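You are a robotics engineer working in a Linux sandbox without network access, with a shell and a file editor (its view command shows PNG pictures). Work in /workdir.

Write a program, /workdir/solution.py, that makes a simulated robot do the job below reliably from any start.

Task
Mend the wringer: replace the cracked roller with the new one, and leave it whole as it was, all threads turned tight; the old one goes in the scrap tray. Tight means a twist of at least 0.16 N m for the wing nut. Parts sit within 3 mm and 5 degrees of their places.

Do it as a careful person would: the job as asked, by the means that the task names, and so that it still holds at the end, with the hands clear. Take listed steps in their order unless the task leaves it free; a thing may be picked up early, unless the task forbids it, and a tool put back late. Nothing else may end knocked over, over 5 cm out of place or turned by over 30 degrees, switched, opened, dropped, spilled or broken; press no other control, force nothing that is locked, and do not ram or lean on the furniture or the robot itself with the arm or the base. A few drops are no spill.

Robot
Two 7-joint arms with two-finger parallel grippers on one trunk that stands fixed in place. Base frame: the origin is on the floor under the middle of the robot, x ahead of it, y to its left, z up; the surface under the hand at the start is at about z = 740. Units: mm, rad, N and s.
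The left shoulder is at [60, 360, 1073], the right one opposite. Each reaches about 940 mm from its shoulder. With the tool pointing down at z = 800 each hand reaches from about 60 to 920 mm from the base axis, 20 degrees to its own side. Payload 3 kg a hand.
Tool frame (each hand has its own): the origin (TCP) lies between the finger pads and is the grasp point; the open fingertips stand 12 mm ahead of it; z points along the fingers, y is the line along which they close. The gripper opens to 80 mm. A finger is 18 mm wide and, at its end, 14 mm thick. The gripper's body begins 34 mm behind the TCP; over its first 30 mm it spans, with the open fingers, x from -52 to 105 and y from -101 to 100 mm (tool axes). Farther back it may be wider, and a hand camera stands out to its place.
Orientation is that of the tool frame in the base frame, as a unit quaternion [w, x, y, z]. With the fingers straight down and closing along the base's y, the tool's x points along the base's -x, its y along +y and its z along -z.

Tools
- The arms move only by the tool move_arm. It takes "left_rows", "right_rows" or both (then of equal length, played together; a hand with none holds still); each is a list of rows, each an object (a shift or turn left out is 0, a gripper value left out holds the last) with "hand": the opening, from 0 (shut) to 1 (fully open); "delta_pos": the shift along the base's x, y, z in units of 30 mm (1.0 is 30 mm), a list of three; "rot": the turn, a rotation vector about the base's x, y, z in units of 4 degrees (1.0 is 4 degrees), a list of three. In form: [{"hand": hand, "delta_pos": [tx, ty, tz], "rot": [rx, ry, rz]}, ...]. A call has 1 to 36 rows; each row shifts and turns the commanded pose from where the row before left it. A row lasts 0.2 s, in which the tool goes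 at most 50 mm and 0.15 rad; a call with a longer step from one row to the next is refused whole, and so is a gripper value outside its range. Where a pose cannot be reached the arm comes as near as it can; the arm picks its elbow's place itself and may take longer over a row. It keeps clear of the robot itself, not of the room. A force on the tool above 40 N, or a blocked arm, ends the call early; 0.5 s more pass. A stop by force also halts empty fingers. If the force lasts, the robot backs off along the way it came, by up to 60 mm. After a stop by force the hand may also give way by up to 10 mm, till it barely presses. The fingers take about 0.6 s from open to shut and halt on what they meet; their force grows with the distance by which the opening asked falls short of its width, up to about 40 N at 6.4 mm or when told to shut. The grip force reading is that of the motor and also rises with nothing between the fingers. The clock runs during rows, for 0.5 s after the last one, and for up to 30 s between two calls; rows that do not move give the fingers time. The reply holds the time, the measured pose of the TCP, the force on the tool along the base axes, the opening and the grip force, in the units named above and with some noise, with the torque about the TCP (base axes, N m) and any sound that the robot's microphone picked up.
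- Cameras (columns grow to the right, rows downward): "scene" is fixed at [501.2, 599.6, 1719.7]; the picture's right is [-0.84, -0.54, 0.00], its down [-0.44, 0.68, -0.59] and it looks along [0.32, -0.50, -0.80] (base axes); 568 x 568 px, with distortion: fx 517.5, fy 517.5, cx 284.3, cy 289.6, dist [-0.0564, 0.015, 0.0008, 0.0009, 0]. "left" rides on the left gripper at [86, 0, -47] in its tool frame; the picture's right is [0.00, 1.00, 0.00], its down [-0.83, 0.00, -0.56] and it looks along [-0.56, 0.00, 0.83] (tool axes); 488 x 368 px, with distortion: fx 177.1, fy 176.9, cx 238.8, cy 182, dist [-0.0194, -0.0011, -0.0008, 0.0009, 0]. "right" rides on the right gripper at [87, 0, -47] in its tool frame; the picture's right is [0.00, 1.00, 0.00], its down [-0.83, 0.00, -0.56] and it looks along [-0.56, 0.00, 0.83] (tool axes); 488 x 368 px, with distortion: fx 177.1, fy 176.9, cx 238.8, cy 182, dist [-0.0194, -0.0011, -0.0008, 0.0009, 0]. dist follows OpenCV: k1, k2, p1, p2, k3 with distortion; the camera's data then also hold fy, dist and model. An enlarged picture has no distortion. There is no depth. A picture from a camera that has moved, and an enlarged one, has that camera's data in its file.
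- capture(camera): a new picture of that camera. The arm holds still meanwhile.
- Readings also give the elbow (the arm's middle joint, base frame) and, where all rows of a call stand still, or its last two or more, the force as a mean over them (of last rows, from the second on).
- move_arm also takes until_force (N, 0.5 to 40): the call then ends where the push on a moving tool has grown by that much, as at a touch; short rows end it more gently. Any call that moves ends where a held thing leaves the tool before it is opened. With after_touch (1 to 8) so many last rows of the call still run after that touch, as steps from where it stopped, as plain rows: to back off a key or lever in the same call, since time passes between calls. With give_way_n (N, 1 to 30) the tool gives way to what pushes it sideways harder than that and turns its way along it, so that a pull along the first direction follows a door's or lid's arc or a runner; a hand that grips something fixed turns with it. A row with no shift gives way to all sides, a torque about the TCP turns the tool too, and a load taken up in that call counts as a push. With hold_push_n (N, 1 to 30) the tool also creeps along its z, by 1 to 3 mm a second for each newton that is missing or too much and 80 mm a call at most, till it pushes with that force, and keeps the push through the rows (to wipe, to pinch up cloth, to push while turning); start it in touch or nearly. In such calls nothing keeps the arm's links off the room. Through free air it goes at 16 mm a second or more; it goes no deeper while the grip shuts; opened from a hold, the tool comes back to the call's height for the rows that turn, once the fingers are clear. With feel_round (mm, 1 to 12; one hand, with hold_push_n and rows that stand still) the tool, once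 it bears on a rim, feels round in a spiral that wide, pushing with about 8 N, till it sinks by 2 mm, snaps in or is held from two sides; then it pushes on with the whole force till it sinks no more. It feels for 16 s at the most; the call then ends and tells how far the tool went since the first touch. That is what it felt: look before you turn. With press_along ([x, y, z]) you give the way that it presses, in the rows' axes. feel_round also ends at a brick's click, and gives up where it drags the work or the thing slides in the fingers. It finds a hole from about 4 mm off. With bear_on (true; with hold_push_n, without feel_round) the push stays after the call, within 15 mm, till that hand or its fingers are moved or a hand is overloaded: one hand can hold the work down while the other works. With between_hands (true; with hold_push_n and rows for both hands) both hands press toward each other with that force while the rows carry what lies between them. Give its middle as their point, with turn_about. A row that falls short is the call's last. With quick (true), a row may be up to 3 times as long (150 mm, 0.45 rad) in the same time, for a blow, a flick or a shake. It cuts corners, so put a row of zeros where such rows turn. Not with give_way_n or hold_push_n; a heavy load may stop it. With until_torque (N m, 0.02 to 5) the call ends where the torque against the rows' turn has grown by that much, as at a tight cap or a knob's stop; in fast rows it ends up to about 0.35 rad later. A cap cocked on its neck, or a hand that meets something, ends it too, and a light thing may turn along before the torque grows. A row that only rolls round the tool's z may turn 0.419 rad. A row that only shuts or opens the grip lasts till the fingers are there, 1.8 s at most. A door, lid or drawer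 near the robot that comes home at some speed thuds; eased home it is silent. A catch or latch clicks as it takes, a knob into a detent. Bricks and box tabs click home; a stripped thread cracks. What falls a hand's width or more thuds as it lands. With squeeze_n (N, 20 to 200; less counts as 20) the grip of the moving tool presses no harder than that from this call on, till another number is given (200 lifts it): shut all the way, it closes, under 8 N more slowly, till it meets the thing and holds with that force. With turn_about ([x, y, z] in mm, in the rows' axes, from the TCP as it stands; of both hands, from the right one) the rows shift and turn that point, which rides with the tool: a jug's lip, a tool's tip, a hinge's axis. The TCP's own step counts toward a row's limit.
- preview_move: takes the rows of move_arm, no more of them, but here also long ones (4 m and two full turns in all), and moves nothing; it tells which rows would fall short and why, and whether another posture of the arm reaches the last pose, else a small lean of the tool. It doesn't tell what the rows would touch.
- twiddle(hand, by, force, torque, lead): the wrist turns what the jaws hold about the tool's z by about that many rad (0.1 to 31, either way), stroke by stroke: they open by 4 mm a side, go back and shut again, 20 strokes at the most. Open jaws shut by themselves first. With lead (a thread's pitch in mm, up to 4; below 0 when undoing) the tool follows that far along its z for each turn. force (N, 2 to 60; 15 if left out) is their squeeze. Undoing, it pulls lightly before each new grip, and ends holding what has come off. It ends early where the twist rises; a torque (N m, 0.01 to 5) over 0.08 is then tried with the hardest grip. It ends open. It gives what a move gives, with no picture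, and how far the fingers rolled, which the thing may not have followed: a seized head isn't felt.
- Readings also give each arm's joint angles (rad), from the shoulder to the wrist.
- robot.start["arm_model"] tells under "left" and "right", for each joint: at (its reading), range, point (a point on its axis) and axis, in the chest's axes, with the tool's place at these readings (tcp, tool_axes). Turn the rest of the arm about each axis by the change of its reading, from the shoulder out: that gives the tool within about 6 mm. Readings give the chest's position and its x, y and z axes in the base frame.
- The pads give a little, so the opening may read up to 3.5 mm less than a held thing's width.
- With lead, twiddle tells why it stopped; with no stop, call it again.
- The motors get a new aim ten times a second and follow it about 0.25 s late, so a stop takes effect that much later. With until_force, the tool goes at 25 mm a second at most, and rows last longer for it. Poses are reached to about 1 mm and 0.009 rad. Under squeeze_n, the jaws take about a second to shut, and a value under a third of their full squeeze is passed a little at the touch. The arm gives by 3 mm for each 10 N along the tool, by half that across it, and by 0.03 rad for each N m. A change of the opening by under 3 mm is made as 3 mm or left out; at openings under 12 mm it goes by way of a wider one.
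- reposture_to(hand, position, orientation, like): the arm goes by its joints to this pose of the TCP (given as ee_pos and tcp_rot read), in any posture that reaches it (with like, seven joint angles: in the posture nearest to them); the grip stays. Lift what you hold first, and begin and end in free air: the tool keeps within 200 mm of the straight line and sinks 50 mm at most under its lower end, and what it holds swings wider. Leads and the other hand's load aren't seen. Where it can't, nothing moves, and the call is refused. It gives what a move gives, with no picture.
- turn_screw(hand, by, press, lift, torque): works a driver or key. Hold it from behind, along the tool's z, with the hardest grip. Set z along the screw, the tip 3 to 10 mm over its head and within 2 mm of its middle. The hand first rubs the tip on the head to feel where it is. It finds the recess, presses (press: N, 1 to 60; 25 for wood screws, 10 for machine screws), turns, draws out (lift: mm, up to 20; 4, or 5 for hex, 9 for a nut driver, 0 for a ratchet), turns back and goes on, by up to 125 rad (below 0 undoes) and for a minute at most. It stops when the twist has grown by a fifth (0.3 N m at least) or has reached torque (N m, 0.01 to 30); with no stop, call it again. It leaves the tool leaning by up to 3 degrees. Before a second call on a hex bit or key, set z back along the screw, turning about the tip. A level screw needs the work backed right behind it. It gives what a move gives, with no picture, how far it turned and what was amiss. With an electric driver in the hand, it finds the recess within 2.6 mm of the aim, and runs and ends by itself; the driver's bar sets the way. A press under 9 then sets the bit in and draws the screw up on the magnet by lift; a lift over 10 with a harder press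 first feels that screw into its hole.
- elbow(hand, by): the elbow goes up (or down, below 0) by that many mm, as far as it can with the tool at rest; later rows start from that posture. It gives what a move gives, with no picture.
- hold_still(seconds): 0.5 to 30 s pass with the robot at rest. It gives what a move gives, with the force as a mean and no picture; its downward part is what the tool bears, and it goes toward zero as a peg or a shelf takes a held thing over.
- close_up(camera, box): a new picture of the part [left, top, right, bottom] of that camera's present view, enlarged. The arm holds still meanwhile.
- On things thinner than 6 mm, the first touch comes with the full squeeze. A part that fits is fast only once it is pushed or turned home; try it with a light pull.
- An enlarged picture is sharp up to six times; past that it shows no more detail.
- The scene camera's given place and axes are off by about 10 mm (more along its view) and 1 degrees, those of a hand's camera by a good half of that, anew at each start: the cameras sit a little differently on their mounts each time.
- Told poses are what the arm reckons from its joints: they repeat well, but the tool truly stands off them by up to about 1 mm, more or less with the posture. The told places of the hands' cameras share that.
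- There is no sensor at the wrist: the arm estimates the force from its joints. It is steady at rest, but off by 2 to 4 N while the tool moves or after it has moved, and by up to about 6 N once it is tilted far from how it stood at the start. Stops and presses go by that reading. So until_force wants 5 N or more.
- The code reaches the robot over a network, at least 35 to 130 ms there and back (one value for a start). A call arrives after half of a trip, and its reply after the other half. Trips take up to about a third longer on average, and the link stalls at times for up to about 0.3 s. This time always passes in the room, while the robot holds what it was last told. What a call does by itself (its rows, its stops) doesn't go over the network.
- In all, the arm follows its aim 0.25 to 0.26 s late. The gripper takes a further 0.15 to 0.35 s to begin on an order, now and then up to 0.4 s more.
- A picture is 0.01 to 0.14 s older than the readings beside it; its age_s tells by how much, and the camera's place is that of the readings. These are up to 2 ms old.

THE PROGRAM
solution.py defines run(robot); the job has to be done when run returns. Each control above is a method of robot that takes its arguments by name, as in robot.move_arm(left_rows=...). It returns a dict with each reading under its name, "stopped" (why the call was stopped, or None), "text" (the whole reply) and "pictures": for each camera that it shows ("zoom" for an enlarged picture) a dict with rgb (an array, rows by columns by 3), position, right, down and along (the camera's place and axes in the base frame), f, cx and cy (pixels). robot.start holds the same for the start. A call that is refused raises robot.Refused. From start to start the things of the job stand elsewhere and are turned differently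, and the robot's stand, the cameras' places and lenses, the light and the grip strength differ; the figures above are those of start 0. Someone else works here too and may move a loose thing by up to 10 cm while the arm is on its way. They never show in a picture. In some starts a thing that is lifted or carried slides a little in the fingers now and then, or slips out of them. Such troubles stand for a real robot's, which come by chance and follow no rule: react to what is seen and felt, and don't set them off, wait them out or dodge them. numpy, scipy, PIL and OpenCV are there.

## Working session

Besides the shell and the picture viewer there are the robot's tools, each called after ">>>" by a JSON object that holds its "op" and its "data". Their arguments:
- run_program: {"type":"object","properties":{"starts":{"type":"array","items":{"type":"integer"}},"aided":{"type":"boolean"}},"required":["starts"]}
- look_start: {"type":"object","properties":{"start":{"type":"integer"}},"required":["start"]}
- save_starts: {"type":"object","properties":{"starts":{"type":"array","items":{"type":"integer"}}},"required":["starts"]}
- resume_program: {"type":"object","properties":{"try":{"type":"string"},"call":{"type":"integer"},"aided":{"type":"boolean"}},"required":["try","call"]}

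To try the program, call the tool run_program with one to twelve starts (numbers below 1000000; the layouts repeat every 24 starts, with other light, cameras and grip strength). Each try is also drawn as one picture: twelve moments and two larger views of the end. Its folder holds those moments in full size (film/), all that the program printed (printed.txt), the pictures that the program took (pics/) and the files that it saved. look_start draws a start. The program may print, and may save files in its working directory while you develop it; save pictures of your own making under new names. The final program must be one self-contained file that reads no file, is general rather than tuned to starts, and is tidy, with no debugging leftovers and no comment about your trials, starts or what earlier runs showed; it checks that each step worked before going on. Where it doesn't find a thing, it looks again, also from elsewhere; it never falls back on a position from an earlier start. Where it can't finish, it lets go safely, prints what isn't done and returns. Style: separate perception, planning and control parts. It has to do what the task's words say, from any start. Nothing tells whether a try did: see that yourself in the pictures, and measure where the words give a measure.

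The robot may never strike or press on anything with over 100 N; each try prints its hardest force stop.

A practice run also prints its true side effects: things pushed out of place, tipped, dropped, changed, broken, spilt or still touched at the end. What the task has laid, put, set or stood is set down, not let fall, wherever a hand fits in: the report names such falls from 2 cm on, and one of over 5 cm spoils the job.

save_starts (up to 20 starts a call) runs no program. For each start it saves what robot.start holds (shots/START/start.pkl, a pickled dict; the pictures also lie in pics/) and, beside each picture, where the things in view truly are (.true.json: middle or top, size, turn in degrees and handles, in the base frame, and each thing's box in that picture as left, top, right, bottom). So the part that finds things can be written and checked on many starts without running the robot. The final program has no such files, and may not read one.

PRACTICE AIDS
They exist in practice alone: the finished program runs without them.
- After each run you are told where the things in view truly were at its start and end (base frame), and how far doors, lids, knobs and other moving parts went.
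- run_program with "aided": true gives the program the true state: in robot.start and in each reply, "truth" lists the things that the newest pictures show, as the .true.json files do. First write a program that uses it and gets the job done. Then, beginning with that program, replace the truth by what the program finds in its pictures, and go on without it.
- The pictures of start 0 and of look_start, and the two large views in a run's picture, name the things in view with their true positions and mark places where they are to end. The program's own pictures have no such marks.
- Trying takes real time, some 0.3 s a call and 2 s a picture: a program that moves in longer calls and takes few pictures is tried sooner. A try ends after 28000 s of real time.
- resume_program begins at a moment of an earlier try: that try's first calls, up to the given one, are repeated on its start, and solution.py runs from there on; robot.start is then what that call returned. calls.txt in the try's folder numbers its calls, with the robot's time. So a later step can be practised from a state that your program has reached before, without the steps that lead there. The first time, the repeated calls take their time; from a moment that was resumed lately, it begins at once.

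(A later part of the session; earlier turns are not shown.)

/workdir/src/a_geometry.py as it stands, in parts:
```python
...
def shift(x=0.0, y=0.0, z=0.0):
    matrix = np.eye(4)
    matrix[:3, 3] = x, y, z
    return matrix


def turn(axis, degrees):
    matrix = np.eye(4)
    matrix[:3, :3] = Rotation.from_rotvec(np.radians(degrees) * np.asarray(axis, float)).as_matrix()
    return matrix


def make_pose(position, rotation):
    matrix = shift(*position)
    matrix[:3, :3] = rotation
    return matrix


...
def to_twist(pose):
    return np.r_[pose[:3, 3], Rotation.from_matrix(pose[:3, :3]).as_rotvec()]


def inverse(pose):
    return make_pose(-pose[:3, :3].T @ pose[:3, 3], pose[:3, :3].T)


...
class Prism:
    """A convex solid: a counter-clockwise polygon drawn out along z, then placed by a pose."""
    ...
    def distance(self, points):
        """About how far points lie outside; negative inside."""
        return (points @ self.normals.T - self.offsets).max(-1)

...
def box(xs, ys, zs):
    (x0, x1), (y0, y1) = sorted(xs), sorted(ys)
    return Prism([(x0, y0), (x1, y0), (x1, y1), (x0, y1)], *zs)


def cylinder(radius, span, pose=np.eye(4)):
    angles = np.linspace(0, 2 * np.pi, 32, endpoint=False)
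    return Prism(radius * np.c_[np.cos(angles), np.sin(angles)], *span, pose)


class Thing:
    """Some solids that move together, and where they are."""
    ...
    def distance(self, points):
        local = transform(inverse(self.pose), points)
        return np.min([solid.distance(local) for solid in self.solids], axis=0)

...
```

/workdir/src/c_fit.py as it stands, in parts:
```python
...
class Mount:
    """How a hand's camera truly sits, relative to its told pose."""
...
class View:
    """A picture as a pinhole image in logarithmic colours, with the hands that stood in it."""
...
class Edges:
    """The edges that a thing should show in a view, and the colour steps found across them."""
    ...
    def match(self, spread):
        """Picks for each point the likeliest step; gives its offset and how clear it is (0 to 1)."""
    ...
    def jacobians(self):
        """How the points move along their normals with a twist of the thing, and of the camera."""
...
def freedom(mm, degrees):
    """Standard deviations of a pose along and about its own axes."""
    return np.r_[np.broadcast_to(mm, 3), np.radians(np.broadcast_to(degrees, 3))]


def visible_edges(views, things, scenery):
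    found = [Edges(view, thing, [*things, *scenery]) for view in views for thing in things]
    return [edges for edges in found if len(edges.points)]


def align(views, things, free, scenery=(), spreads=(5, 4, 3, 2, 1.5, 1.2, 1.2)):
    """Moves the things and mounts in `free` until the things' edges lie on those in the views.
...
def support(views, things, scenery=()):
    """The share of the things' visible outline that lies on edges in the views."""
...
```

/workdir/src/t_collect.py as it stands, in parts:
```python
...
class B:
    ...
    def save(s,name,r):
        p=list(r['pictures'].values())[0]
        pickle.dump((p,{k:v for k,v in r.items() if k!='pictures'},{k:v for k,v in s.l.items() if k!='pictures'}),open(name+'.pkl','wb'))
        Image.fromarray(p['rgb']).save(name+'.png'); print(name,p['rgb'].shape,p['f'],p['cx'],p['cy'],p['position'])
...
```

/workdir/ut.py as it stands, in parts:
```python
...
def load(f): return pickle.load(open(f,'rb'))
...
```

View /workdir/v/a.png

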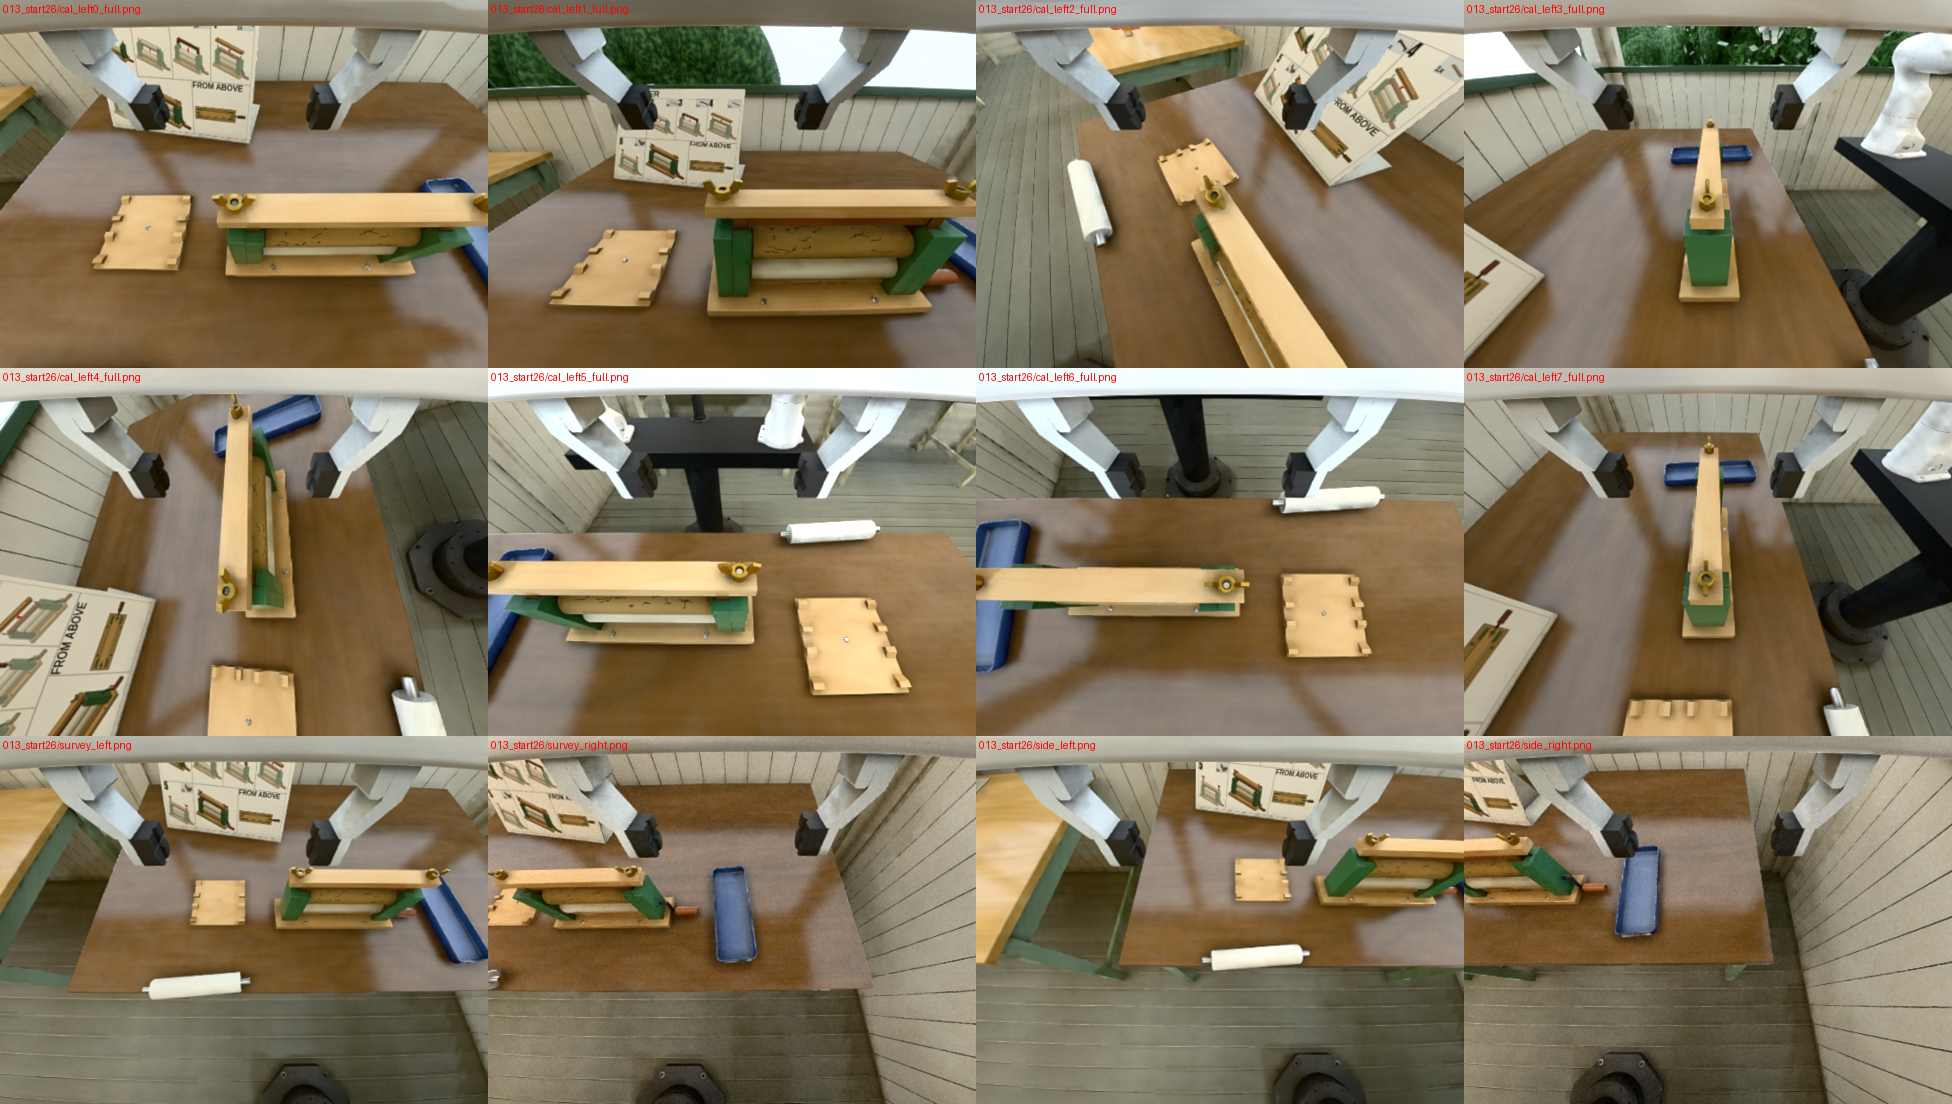

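```bash
cd /workdir && cat > dev0.py <<'EOF'
import pickle, sys, glob, time
from PIL import Image
exec(open('/workdir/src/a_geometry.py').read()); exec(open('/workdir/src/c_fit.py').read())
np.set_printoptions(precision=2,suppress=True,linewidth=200)
def tool_pose(l,h):
    w,x,y,z=l[h+'_tcp_rot']; return make_pose(l[h+'_ee_pos'],Rotation.from_quat([x,y,z,w]).as_matrix())
ALONG=turn(Y,90)
def hand_solids(gap):
    out=[box((-52,60),(-101,101),(-64,-34))]
    for s in (1,-1):
        g=gap/2
        out.append(Prism([(g-3,15),(g-3,-34),(g+55,-34),(g+18,15)],-13,13,turn(Z,90*s)@turn(X,90)))
    return out
def loadview(f,mount,h):
    d=pickle.load(open(f,'rb')); l=d[2] if len(d)>2 else None
    v=View(d[0],mount,[Thing(hand_solids(l[h+'_finger_gap']),tool_pose(l,h))] if l else []); v.rgb=d[0]['rgb']; v.name=f; v.l=l; v.truth=d[1].get('truth'); return v
def overlay(v,things,scenery=(),sc=2,rot=True):
    im=np.clip(np.exp(v.colours)-30,0,255).astype(np.uint8); im=cv2.resize(im,None,fx=sc,fy=sc,interpolation=cv2.INTER_CUBIC)
    for e in visible_edges([v],things,scenery):
        o,c=e.match(1.2)
        for p,oo,cc in zip(e.pixels,o,c):
            q=np.round(((p+.5)*sc-.5)*16).astype(int)
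            cv2.circle(im,tuple(map(int,q)),16,(0,255,255) if cc>0 and abs(oo)<1.3 else (255,0,255),-1,cv2.LINE_AA,4)
    return im[::-1,::-1] if rot else im
def montage(ims,cols,out):
    h=max(i.shape[0] for i in ims); w=max(i.shape[1] for i in ims); M=np.zeros((h*((len(ims)+cols-1)//cols),w*cols,3),np.uint8)
    for k,i in enumerate(ims): M[h*(k//cols):h*(k//cols)+i.shape[0],w*(k%cols):w*(k%cols)+i.shape[1]]=i
    Image.fromarray(M).save(out)
def tw(p):
    t=to_twist(p); return np.r_[t[:3],np.degrees(t[3:])]
EOF
cat > ba.py <<'EOF'
exec(open('/workdir/dev0.py').read())
D=dict(bx=160,by=42,bz=14,pin=102,pout=143,pw=27,ptop=145,barx=152,bary=17,bar0=158,bar1=174,rr=22,rz=104,lz=60,sx=134)
def wringer(D):
    g=lambda k:D[k]
    S=[box((-g('bx'),g('bx')),(-g('by'),g('by')),(0,g('bz'))),box((-g('barx'),g('barx')),(-g('bary'),g('bary')),(g('bar0'),g('bar1'))),
       cylinder(g('rr'),(-100,100),shift(z=g('rz'))@ALONG),cylinder(g('rr'),(-100,100),shift(z=g('lz'))@ALONG),box((-107,107),(-11,11),(142,g('bar0')))]
    for s in (1,-1):
        S+=[box((s*g('pin'),s*g('pout')),(-g('pw'),g('pw')),(g('bz'),g('ptop'))),cylinder(4,(g('ptop'),g('bar0')),shift(s*g('sx'))),cylinder(9,(g('bar1')+1,g('bar1')+12),shift(s*g('sx'))),box((s*107,s*123),(-13,13),(g('ptop'),g('bar0')))]
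    return S
if __name__=='__main__':
  for st in (25,26,35,39):
    for h in ('left','right'):
        m=Mount(); vs=[loadview(f,m,h) for f in sorted(glob.glob(f'runs/013_start{st}/cal_{h}*_full.pkl'))]
        c=[t for t in pickle.load(open(f'runs/013_start{st}/start.pkl','rb'))['truth'] if t['name']=='pressure bar'][0]['centre']
        W0=shift(c[0],c[1],740)@turn(Z,90); w=Thing(wringer(D),W0)
        t0=time.time()
        align(vs,[w],{w:freedom(2,0.3),m:freedom(8,1)},spreads=(10,8,6,5,4,3,2,1.5,1.2,1.2))
        print(st,h,tw(m.pose),tw(inverse(W0)@w.pose),support(vs,[w]),time.time()-t0)
        if st==26 and h=='left': montage([overlay(v,[w]) for v in vs[:4]],2,'v/a.png')
EOF
python3 ba.py
```

```text
25 left [ 3.76 -9.57 10.98  0.11 -0.41 -0.41] [ 1.37 -0.07 -0.72  0.09 -0.14  0.09] 0.7937929601984393 0.751622200012207
25 right [-1.34 -5.41 10.81 -0.63  0.05  0.32] [-0.16  0.87  0.1   0.17  0.04 -0.04] 0.7907113186116718 0.7494659423828125
26 left [-6.68  0.2  -2.52 -0.45  0.19 -0.07] [-0.02  0.55 -0.49 -0.01  0.03 -0.01] 0.8100390553002056 0.6913783550262451
26 right [-4.43 -5.62 -4.68 -0.43  0.1   0.41] [-0.53 -0.79  0.66 -0.01 -0.05 -0.06] 0.800121018327877 0.6649129390716553
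35 left [-0.19  1.05 -3.9  -0.44  0.72 -0.27] [ 1.93  0.01 -0.76 -0.01 -0.12  0.08] 0.7769586475766864 0.6729328632354736
35 right [-2.55  2.1  -7.79 -1.36 -0.68 -0.1 ] [-0.81  0.18  0.13 -0.1   0.05 -0.06] 0.7995488897734201 0.6470823287963867
39 left [ 0.23 -0.81 14.42  0.17  0.38 -0.53] [ 0.72 -0.05  0.44  0.14 -0.15  0.12] 0.7618959799120453 0.727647066116333
39 right [ 1.26  2.45 13.35 -0.54 -0.14  0.38] [ 0.02  1.11  0.57  0.36 -0.01  0.06] 0.7563719933419649 0.7043240070343018
```

View /workdir/v/a.png

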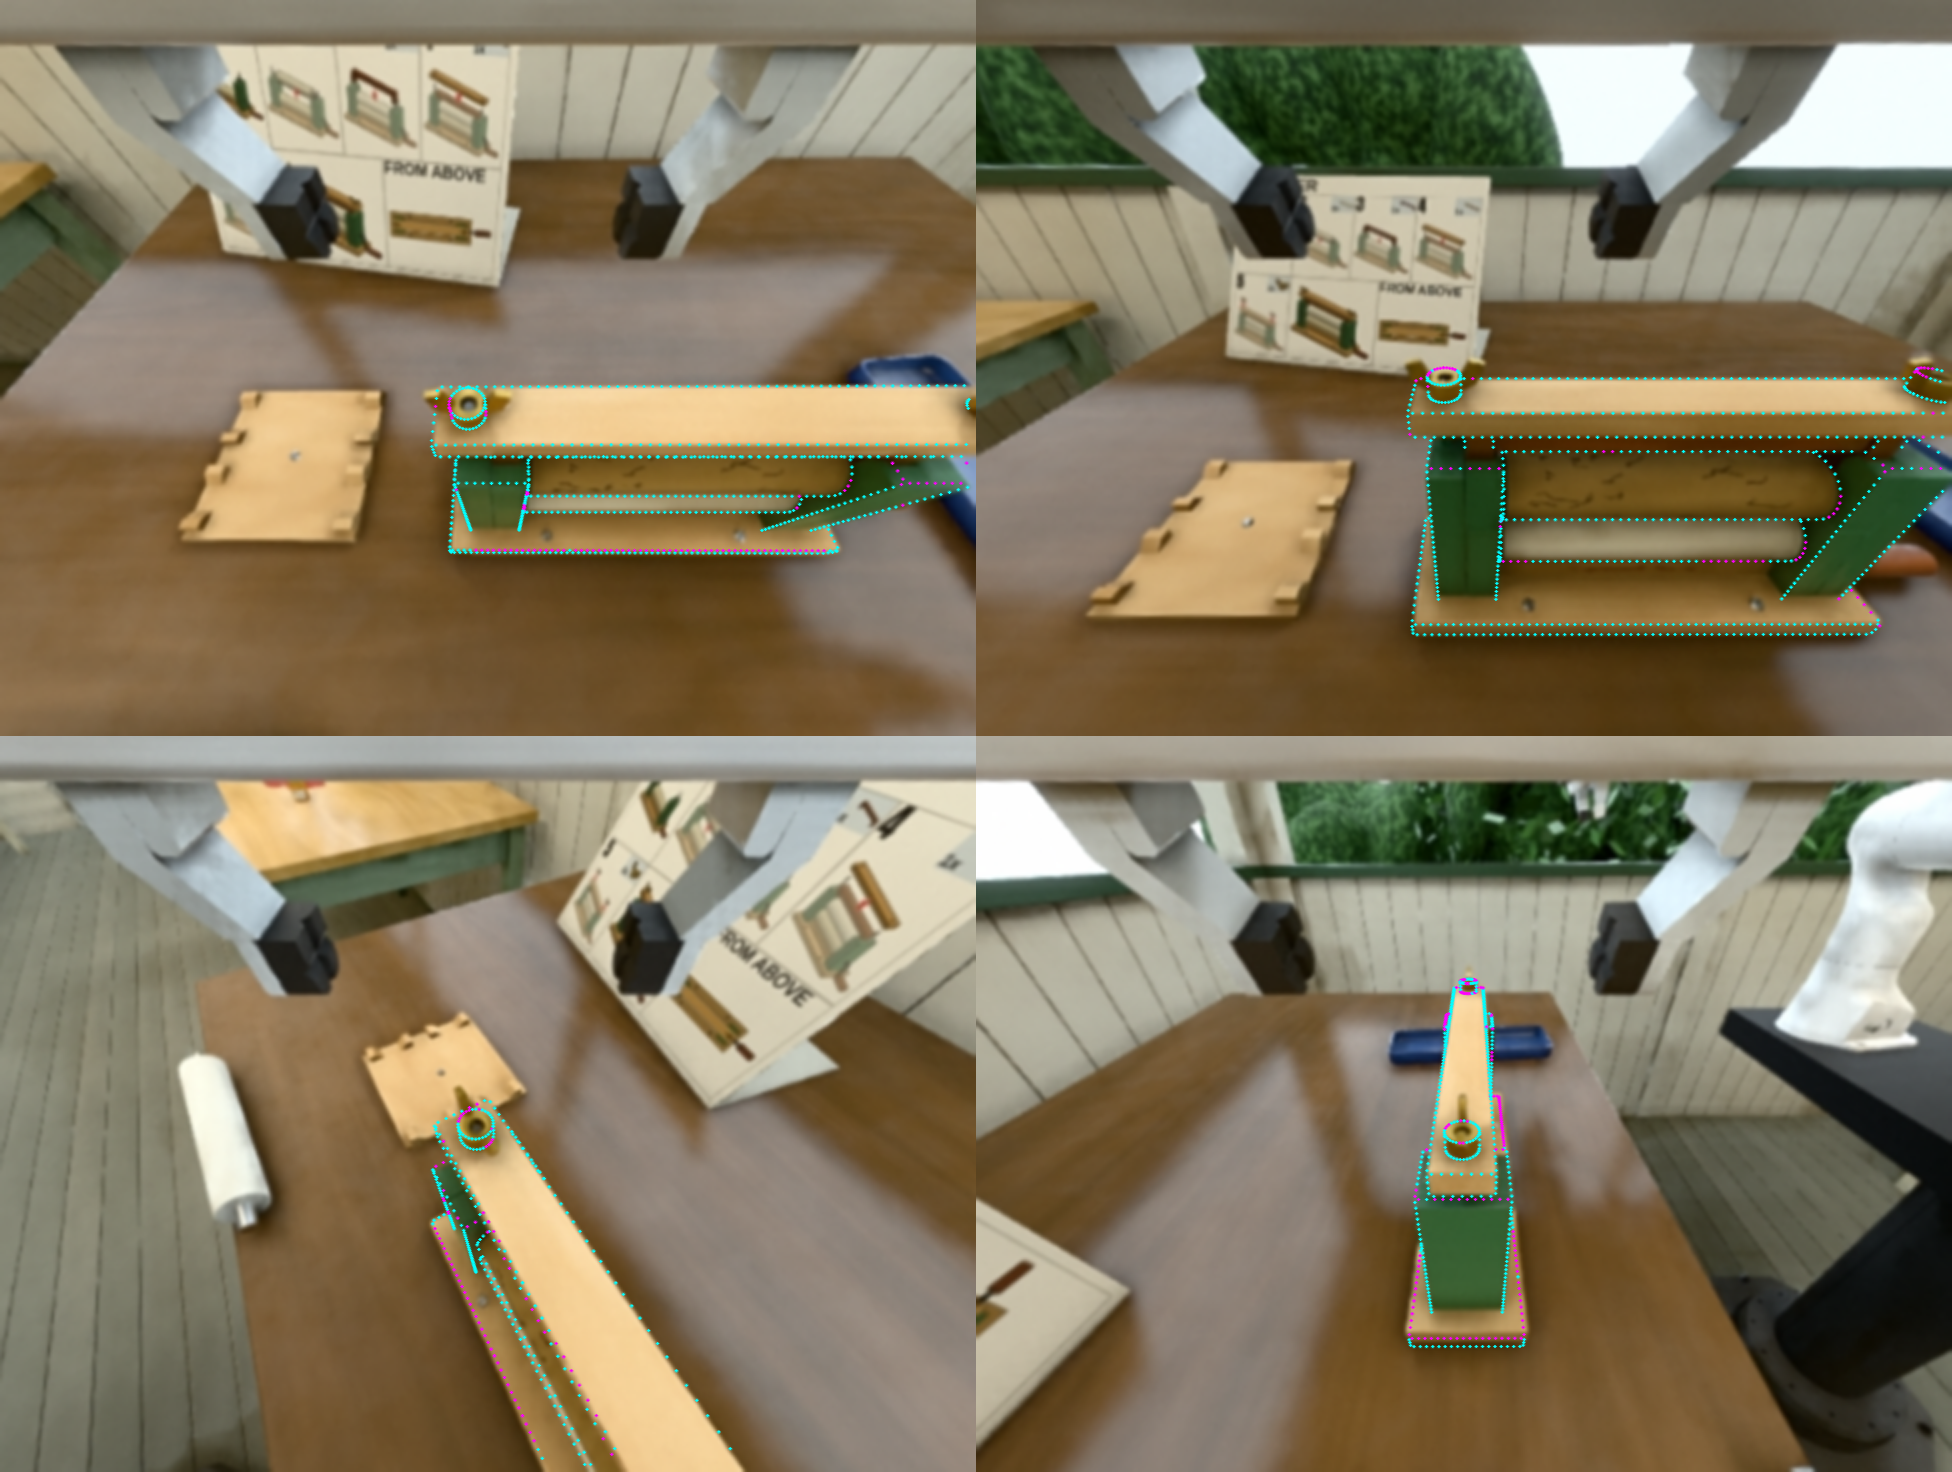

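```bash
cd /workdir && cat >> dev0.py <<'EOF'
def fit_dims(groups,builders,D,keys,spreads=(3,2,2,1.5,1.5,1.2),verbose=True):
    """groups: list of (views, things, free, scenery); thing.kind names its builder"""
    for spread in spreads:
        shapes={k:b(D) for k,b in builders.items()}
        pert={k:[b({**D,key:D[key]+1e-3}) for key in keys] for k,b in builders.items()}
        H=np.eye(len(keys))*0.3; g=np.zeros(len(keys))
        for views,things,free,scenery in groups:
            for t in things: t.solids=shapes[t.kind]
            align(views,things,free,scenery,spreads=(spread,))
            slots={it:slice(6*k,6*k+6) for k,it in enumerate(free)}; n=6*len(free)
            A=np.zeros((n+len(keys),)*2); b=np.zeros(n+len(keys)); A[:n,:n]=np.diag(1/np.concatenate(list(free.values()))**2)
            for e in visible_edges(views,things,scenery):
                o,c=e.match(spread); row=np.zeros((len(o),n+len(keys))); J=e.jacobians()
                for it,j in zip((e.thing,e.view.mount),J):
                    if it in slots: row[:,slots[it]]=j
                own=np.argmin([np.abs(s.distance(e.points)) for s in e.thing.solids],axis=0)
                for si,s in enumerate(e.thing.solids):
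                    m=np.where(own==si)[0]
                    if not len(m): continue
                    P=e.points[m]; d=P@s.normals.T-s.offsets; f=np.argsort(-d,axis=1)[:,:2]
                    Ni=np.linalg.pinv(s.normals[f],rcond=0.01)
                    for ki in range(len(keys)):
                        s2=pert[e.thing.kind][ki][si]; dd=np.take_along_axis(d-(P@s2.normals.T-s2.offsets),f,1)/1e-3
                        row[m,n+ki]=(np.einsum('nij,nj->ni',Ni,dd)*J[0][m,:3]).sum(1)
                w=c*e.lengths/8/(1+(o/(0.6*spread))**2)**2
                A+=(row.T*w)@row; b+=(row.T*w)@o
            b[:n]=0*b[:n]
            K=np.linalg.solve(A[:n,:n],A[:n,n:]); H+=A[n:,n:]-A[n:,:n]@K; g+=b[n:]
        st=np.linalg.solve(H,g)*1.3
        for k,s in zip(keys,st): D[k]+=s
    sd=np.sqrt(np.diag(np.linalg.inv(H)))
    if verbose: print(' '.join(f'{k}={D[k]:.2f}({s:.2f},{x:+.2f})' for k,s,x in zip(keys,sd,st)))
EOF
cat > ba2.py <<'EOF'
exec(open('/workdir/ba.py').read().split("if __name__")[0])
groups=[]
D.update(by=41)
for st in (25,26,35,39):
    for h in ('left','right'):
        m=Mount(); vs=[loadview(f,m,h) for f in sorted(glob.glob(f'runs/013_start{st}/cal_{h}*_full.pkl'))]
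        c=[t for t in pickle.load(open(f'runs/013_start{st}/start.pkl','rb'))['truth'] if t['name']=='pressure bar'][0]['centre']
        W0=shift(c[0],c[1],740)@turn(Z,90); w=Thing(wringer(D),W0); w.kind='w'; w.W0=W0
        align(vs,[w],{w:freedom(2,0.3),m:freedom(8,1)},spreads=(10,8,6,5,4,3,2,1.5,1.2,1.2))
        zs=[loadview(f,m,h) for f in sorted(glob.glob(f'runs/013_start{st}/cal_{h}*_zoom.pkl'))]
        groups.append((zs,[w],{w:freedom(3,0.5),m:freedom(8,1)},[]))
        w.full=vs
keys=[k for k in D if k not in('bar1',)]
for it in range(2): fit_dims(groups,{'w':wringer},D,keys)
for zs,(w,),free,_ in groups:
    m=zs[0].mount; print(zs[0].name[5:26],tw(m.pose),tw(inverse(w.W0)@w.pose),round(support(zs,[w]),2))
    per=[]
    for v in zs:
        w2=Thing(w.solids,w.pose); align([v],[w2],{w2:freedom(1,0.05)},spreads=(2,1.5,1.2)); per.append(tw(inverse(w.pose)@w2.pose)[:3])
    print('    per view sd',np.std(per,0),'max',np.abs(per).max(0))
    p=m.pose; q=w.pose; align(w.full,[w],free,spreads=(2,1.5,1.2,1.2)); print('    full-zoom',tw(inverse(p)@m.pose),tw(inverse(q)@w.pose))
EOF
time python3 ba2.py
```

```text
bx=164.70(0.14,+5.74) by=46.30(0.06,+1.69) bz=13.06(0.25,-5.06) pin=105.22(0.10,+3.69) pout=148.57(0.13,+5.17) pw=28.41(0.04,+0.95) ptop=140.43(0.16,-1.49) barx=156.50(0.13,+5.67) bary=17.50(0.02,+0.63) bar0=158.05(0.06,-0.39) rr=22.71(0.05,+1.10) rz=103.25(0.16,-1.26) lz=58.26(0.20,-2.72) sx=138.01(0.12,+4.99)
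bx=164.11(0.13,+4.93) by=46.20(0.06,+1.35) bz=13.47(0.25,-4.11) pin=104.71(0.10,+3.10) pout=147.93(0.12,+4.31) pw=28.42(0.04,+0.80) ptop=138.42(0.12,-0.94) barx=155.81(0.12,+4.64) bary=17.45(0.02,+0.52) bar0=158.09(0.06,-0.31) rr=22.60(0.05,+0.85) rz=103.16(0.15,-1.15) lz=58.35(0.19,-2.23) sx=137.39(0.11,+4.06)
013_start25/cal_left0 [ 4.09 -8.56 10.46  0.3  -0.48 -0.39] [ 0.59 -0.04 -0.26 -0.04 -0.05 -0.05] 0.85
    per view sd [0.24 0.2  0.46] max [1.05 0.42 1.13]
    full-zoom [-0.32 -0.02  0.06  0.03  0.13 -0.17] [ 0.95 -0.64 -0.06  0.01  0.01  0.28]
013_start25/cal_right [-1.43 -4.51 10.45 -0.36 -0.06  0.54] [ 0.03 -0.04  0.36  0.04 -0.03 -0.27] 0.89
    per view sd [0.27 0.09 0.39] max [0.75 0.12 0.83]
    full-zoom [ 0.2   0.    0.37 -0.01  0.01 -0.05] [-0.48  0.15 -0.14  0.01 -0.02  0.06]
013_start26/cal_left0 [-6.97  1.43 -2.6  -0.05  0.25 -0.15] [-0.57  0.24 -0.51 -0.07  0.08  0.08] 0.9
    per view sd [0.23 0.15 0.25] max [0.79 0.3  0.47]
    full-zoom [ 0.47  0.67  0.34  0.12 -0.06  0.02] [ 0.72  0.18  0.1   0.06  0.   -0.05]
013_start26/cal_right [-5.04 -4.82 -5.43 -0.25  0.18  0.53] [-0.47 -1.33  1.01 -0.17 -0.01 -0.14] 0.91
    per view sd [0.16 0.19 0.35] max [0.59 0.38 0.64]
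    full-zoom [ 0.66 -0.12  0.76  0.02 -0.12  0.06] [-0.43 -0.11 -0.35  0.07 -0.08 -0.1 ]
013_start35/cal_left0 [-0.68  2.07 -4.31 -0.19  0.87 -0.42] [ 1.09 -0.55 -0.29 -0.09  0.06  0.22] 0.87
    per view sd [0.19 0.13 0.28] max [0.91 0.2  0.47]
    full-zoom [ 0.43  0.08  0.33  0.01 -0.07 -0.  ] [ 1.   -0.04 -0.18 -0.02 -0.09  0.  ]
013_start35/cal_right [-2.52  4.18 -8.74 -0.85 -0.85  0.24] [-0.79 -0.19  0.72  0.03  0.03 -0.42] 0.89
    per view sd [0.17 0.15 0.36] max [0.5  0.3  0.74]
    full-zoom [ 0.25 -0.18  0.97 -0.01  0.03 -0.09] [-0.32  0.05 -0.42 -0.   -0.01  0.05]
013_start39/cal_left0 [-0.26 -0.57 13.94  0.23  0.57 -0.87] [-0.06 -1.35  0.77 -0.04  0.02  0.46] 0.82
    per view sd [0.15 0.2  0.29] max [1.08 0.31 0.48]
    full-zoom [0.07 0.48 0.17 0.09 0.04 0.03] [ 1.05 -0.19  0.07 -0.08 -0.05  0.  ]
013_start39/cal_right [ 1.49  2.8  12.42 -0.48 -0.37  0.67] [ 0.12 -0.38  0.76  0.11 -0.08 -0.27] 0.9
    per view sd [0.08 0.14 0.25] max [0.5  0.25 0.52]
    full-zoom [ 0.15  0.21  0.67  0.07  0.03 -0.08] [-0.36 -0.08 -0.05 -0.1  -0.02  0.11]
real	0m31.181s
user	0m29.408s
sys	0m0.463s
```

```bash
cd /workdir && sed -i 's/st=np.linalg.solve(H,g)\*1.3/st=np.linalg.solve(H,g)*0.9/' dev0.py && sed -i "s/^keys=.*/keys=['bx','by','bz','pin','pout','pw','ptop','lz','bary','rr']/; s/D.update(by=41)/D.update(by=45,bz=16)/" ba2.py && time python3 ba2.py
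```

```text
bx=160.29(0.07,-0.00) by=45.41(0.05,-0.02) bz=15.96(0.22,+0.10) pin=102.04(0.06,-0.01) pout=144.39(0.06,+0.02) pw=27.85(0.04,+0.02) ptop=142.42(0.16,-0.24) lz=59.80(0.14,-0.01) bary=17.11(0.02,-0.00) rr=22.21(0.04,-0.00)
bx=160.32(0.07,-0.01) by=45.45(0.05,-0.02) bz=15.86(0.22,+0.12) pin=101.93(0.05,-0.00) pout=144.44(0.05,-0.02) pw=27.98(0.03,+0.00) ptop=139.53(0.11,-0.11) lz=59.76(0.14,-0.01) bary=17.12(0.02,-0.00) rr=22.24(0.04,-0.01)
013_start25/cal_left0 [ 4.1  -8.14  8.18  0.34 -0.48 -0.4 ] [ 0.51  0.06  0.18 -0.01  0.03 -0.07] 0.89
    per view sd [0.23 0.15 0.41] max [0.44 0.24 1.13]
    full-zoom [-0.3  -0.07  0.62  0.02  0.14 -0.13] [ 0.26 -0.85 -0.15 -0.07 -0.04  0.24]
013_start25/cal_right [-1.24 -4.07  8.15 -0.34 -0.14  0.61] [ 0.43 -0.2   0.91  0.05 -0.16 -0.35] 0.92
    per view sd [0.19 0.1  0.33] max [0.39 0.21 0.57]
    full-zoom [ 0.01  0.08  0.83  0.03  0.09 -0.17] [-0.16  0.28 -0.28 -0.05  0.09  0.21]
013_start26/cal_left0 [-7.3   2.07 -5.19 -0.02  0.34 -0.22] [-0.73  0.02  0.09 -0.07  0.16  0.17] 0.92
    per view sd [0.23 0.13 0.16] max [0.58 0.32 0.36]
    full-zoom [ 0.48  0.68  1.11  0.17 -0.06  0.02] [-0.02 -0.03 -0.02 -0.02 -0.01 -0.07]
013_start26/cal_right [-4.76 -4.32 -7.88 -0.22  0.06  0.64] [-0.1  -1.59  1.58 -0.17 -0.13 -0.26] 0.93
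    per view sd [0.16 0.18 0.29] max [0.33 0.31 0.48]
    full-zoom [ 0.36 -0.04  1.29  0.06 -0.   -0.1 ] [-0.04  0.06 -0.48 -0.   -0.    0.1 ]
013_start35/cal_left0 [-0.61  2.57 -6.71 -0.18  0.86 -0.48] [ 1.11 -0.5   0.14 -0.03  0.09  0.26] 0.9
    per view sd [0.25 0.13 0.3 ] max [0.57 0.22 0.52]
    full-zoom [ 0.41  0.26  0.74  0.07 -0.07  0.08] [ 0.14 -0.12 -0.11 -0.1  -0.08 -0.07]
013_start35/cal_right [ -2.26   4.71 -11.02  -0.82  -0.94   0.31] [-0.27 -0.35  1.14  0.03 -0.09 -0.49] 0.89
    per view sd [0.18 0.17 0.26] max [0.37 0.25 0.52]
    full-zoom [ 0.07  0.13  1.61  0.1   0.08 -0.17] [-0.02 -0.01 -0.38 -0.1   0.06  0.15]
013_start39/cal_left0 [-0.19 -0.13 11.89  0.26  0.54 -0.81] [ 0.02 -1.12  1.15 -0.03  0.08  0.36] 0.88
    per view sd [0.15 0.2  0.28] max [0.32 0.34 0.44]
    full-zoom [-0.06  0.64  0.37  0.12  0.11 -0.06] [ 0.12 -0.6   0.24 -0.12 -0.04  0.12]
013_start39/cal_right [ 1.69  3.36 10.43 -0.43 -0.42  0.69] [ 0.57 -0.46  1.13  0.12 -0.19 -0.3 ] 0.91
    per view sd [0.08 0.17 0.26] max [0.16 0.32 0.49]
    full-zoom [ 0.13  0.17  0.7   0.04  0.04 -0.12] [-0.04 -0.13  0.02 -0.17  0.02  0.17]
real	0m27.830s
user	0m27.227s
sys	0m0.268s
```

```bash
cd /workdir && cat > ba3.py <<'EOF'
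exec(open('/workdir/dev0.py').read())
D=dict(ptop=140,ck=14,lip=9,lipx=106,stop=182,yb=7,yw=11,lw=13,lin=107,lout=123,jr=8,jl=122,hr=9,ht=1,bore=4.3,
       w0x=7,w0z=-7,w1x=15,w1z=-4,w2x=21,w2z=8,w3x=14,w3z=11,wt=2,hole=5.2,tx=145,ty=50,tz=25,tw=3)
def frame(D):
    g=D.get
    S=[box((-160,160),(-45,45),(0,16)),cylinder(22,(-100,100),shift(z=60)@ALONG)]
    for s in (1,-1):
        S+=[box((s*124,s*144),(-28,28),(16.3,g('ptop'))),cylinder(4,(g('ptop'),g('stop')),shift(s*134)),box((s*102,s*124),(-28,28),(16.3,96))]
        for t in (1,-1): S+=[box((s*g('lipx'),s*124),(t*g('ck'),t*28),(96,g('ptop'))),box((s*102,s*g('lipx')),(t*g('lip'),t*28),(96,g('ptop')))]
    return S
def yoke(D):
    g=D.get
    return [box((-g('lin'),g('lin')),(-g('yw'),g('yw')),(g('yb'),23))]+[box((s*g('lin'),s*g('lout')),(-g('lw'),g('lw')),(-23,23)) for s in (1,-1)]
def roller(D): return [cylinder(22,(-100,100),ALONG),cylinder(D['jr'],(-D['jl'],D['jl']),ALONG)]
def bar(D): return [box((-152,152),(-17,17),(-8,8))]+[cylinder(D['hole'],(8.25,8.26),shift(s*134)) for s in (1,-1)]
def nut(D):
    g=D.get; poly=[(g(f'w{k}x'),g(f'w{k}z')) for k in range(4)]
    return [cylinder(g('hr'),(-11,g('ht'))),cylinder(g('bore'),(g('ht')+.25,g('ht')+.26))]+[Prism(poly,-g('wt'),g('wt'),turn(Z,a)@turn(X,90)) for a in (0,180)]
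def tray(D):
    g=D.get;x,y,z,w=g('tx'),g('ty'),g('tz'),g('tw')
    return [box((-x+12,x-12),(s*(y-w),s*y),(-12.5,z-12.5)) for s in (1,-1)]+[box((s*(x-w),s*x),(-y+12,y-12),(-12.5,z-12.5)) for s in (1,-1)]
B={'frame':frame,'bearing yoke':yoke,'new roller':roller,'cracked roller':roller,'pressure bar':bar,'wing nut':nut,'scrap tray':tray}
mounts={'left':Mount(),'right':Mount()}
W=Thing(frame(D),shift(720,0,740)@turn(Z,90)); W.kind='frame'
pool={}; views=[]
for f in sorted(glob.glob('runs/00[5689]_start1/*.pkl')):
    d=pickle.load(open(f,'rb'))
    if len(d)<3 or 'left_ee_pos' not in d[2]: continue
    h=min(mounts,key=lambda h:np.linalg.norm(d[0]['position']-d[2][h+'_ee_pos']))
    v=loadview(f,mounts[h],h); v.h=h; v.things=[W]
    o='left' if h=='right' else 'right'; v.blockers.append(Thing(hand_solids(d[2][o+'_finger_gap'])+[box((-60,110),(-100,100),(-200,-34))],tool_pose(d[2],o)))
    for t in d[1]['truth']:
        if t['name'] in B:
            k=(t['name'],tuple(t['centre']),t['yaw'])
            if k not in pool: pool[k]=Thing(B[t['name']](D),shift(*t['centre'])@turn(Z,t['yaw'])); pool[k].kind=t['name']; pool[k].p0=pool[k].pose
            v.things.append(pool[k])
    views.append(v)
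if __name__=='__main__':
    for v in views: print(v.name[5:-4],v.h[0],int(v.f),end='; ')
    pickle.dump(None,open('/tmp/x','wb'))
EOF
python3 ba3.py
```

```text
005_start1/n0 l 710; 005_start1/n1 l 710; 005_start1/s00 l 950; 005_start1/s01 l 951; 005_start1/s02 l 951; 005_start1/s03 l 951; 005_start1/s04 l 951; 005_start1/s05 l 951; 005_start1/s06 l 951; 005_start1/s07 l 952; 005_start1/s08 l 952; 005_start1/s09 l 952; 005_start1/s10 l 953; 005_start1/s11 l 953; 006_start1/bar_grip l 177; 006_start1/bar_lift l 177; 006_start1/held_left l 950; 006_start1/held_right r 951; 006_start1/over_left l 177; 006_start1/over_right r 177; 006_start1/stud_left l 957; 006_start1/stud_right r 957; 006_start1/tab_left l 956; 006_start1/tab_right r 957; 008_start1/bar l 177; 008_start1/bar_p0 l 700; 008_start1/bar_p1 l 945; 008_start1/frame l 177; 008_start1/frame_z0 l 387; 008_start1/old_grip r 177; 008_start1/old_lift r 177; 008_start1/olift l 177; 008_start1/olift_z0 l 476; 008_start1/postL l 177; 008_start1/postL_z0 l 612; 008_start1/slotL l 177; 008_start1/slotL_z0 l 613; 008_start1/slotR l 177; 008_start1/slotR_z0 l 958; 008_start1/tray r 177; 008_start1/ylift r 177; 008_start1/ylift2 r 177; 008_start1/ylift2_z0 r 476; 008_start1/ylift3 r 177; 008_start1/ylift3_z0 r 476; 008_start1/ylift_z0 r 476; 008_start1/yoke l 177; 008_start1/yoke2 l 177; 008_start1/yoke2_z0 l 614; 008_start1/yokeL l 177; 008_start1/yokeL2 l 177; 008_start1/yokeL2_z0 l 613; 008_start1/yokeL_z0 l 613; 008_start1/yoke_grip l 177; 008_start1/yoke_lift l 177; 008_start1/yoke_z0 l 427; 009_start1/hover_left l 855; 009_start1/hover_right r 855; 
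```

```bash
cd /workdir && cat > ba4.py <<'EOF'
exec(open('/workdir/ba3.py').read().split("if __name__")[0])
def visible_edges(views,things,scenery):
    f=[Edges(v,t,v.things) for v in views for t in v.things if t in things]
    return [e for e in f if len(e.points)]
N={v.name.split('/')[-1][:-4]:v for v in views}
wide=[v for v in views if v.f<200 and not any(k in v.name for k in('grip','_lift','/bar.','/yoke.'))]
allth=[W]+list(pool.values())
align(wide,allth,{m:freedom(8,1) for m in mounts.values()},spreads=(10,8,6,5,4,3,2,1.5,1.2,1.2))
print([tw(m.pose) for m in mounts.values()])
free={**{m:freedom(3,.5) for m in mounts.values()},W:freedom(.5,.1),**{t:freedom(.7,(.5,.5,3 if t.kind=='wing nut' else .5)) for t in pool.values()}}
use=[v for v in views if not any(k in v.name for k in('grip','_lift'))]
align(use,allth,free,spreads=(8,6,5,4,3))
print([tw(m.pose) for m in mounts.values()],tw(W.pose))
keys=list(D)
fit_dims([(use,allth,free,[])],B,D,keys,spreads=(12,10,8,6,5,4,3,3,2,2))
print([tw(m.pose) for m in mounts.values()],tw(W.pose))
pickle.dump(({h:m.pose for h,m in mounts.items()},D),open('cal1.pkl','wb'))
montage([overlay(N[k],N[k].things,sc=1.3) for k in ('n0','held_left','tab_right','stud_left','slotL_z0','ylift2_z0','yoke2_z0','tray','olift_z0')],3,'v/a.png')
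EOF
time python3 ba4.py
```

```text
[array([ 4.03, -0.84,  8.8 ,  0.24,  0.27,  0.35]), array([ 2.12,  0.52, -3.72,  0.3 , -0.47, -0.03])]
[array([ 3.48, -0.16,  8.39,  0.4 ,  0.31,  0.33]), array([ 1.96,  0.55, -4.31,  0.32, -0.58, -0.06])] [720.46  -0.48 739.44  -0.13  -0.08  89.99]
ptop=139.30(0.08,+0.02) ck=15.52(0.02,-0.01) lip=8.55(0.03,-0.00) lipx=105.86(0.04,+0.01) stop=181.08(0.09,+0.02) yb=7.17(0.06,+0.02) yw=10.91(0.02,+0.00) lw=13.00(0.03,-0.00) lin=106.53(0.21,-0.01) lout=122.60(0.21,+0.03) jr=8.05(0.05,+0.01) jl=122.22(0.15,-0.00) hr=8.13(0.03,+0.09) ht=2.64(0.04,-0.11) bore=3.83(0.03,+0.02) w0x=3.10(0.31,+0.19) w0z=-8.33(0.46,-0.10) w1x=11.58(0.12,+0.45) w1z=-3.89(0.10,+0.16) w2x=15.68(0.10,+0.48) w2z=10.90(0.07,-0.05) w3x=9.75(0.10,+0.18) w3z=14.85(0.09,-0.19) wt=2.40(0.01,-0.03) hole=4.91(0.01,+0.00) tx=144.01(0.12,-0.01) ty=48.95(0.08,-0.06) tz=21.63(0.15,-0.07) tw=-0.01(0.08,-0.05)
[array([ 3.6 , -0.01,  7.83,  0.32,  0.32,  0.36]), array([ 1.86,  1.21, -4.69,  0.36, -0.58,  0.04])] [720.64  -0.28 740.72  -0.14  -0.09  89.97]
real	0m55.035s
user	1m8.530s
sys	0m2.383s
```

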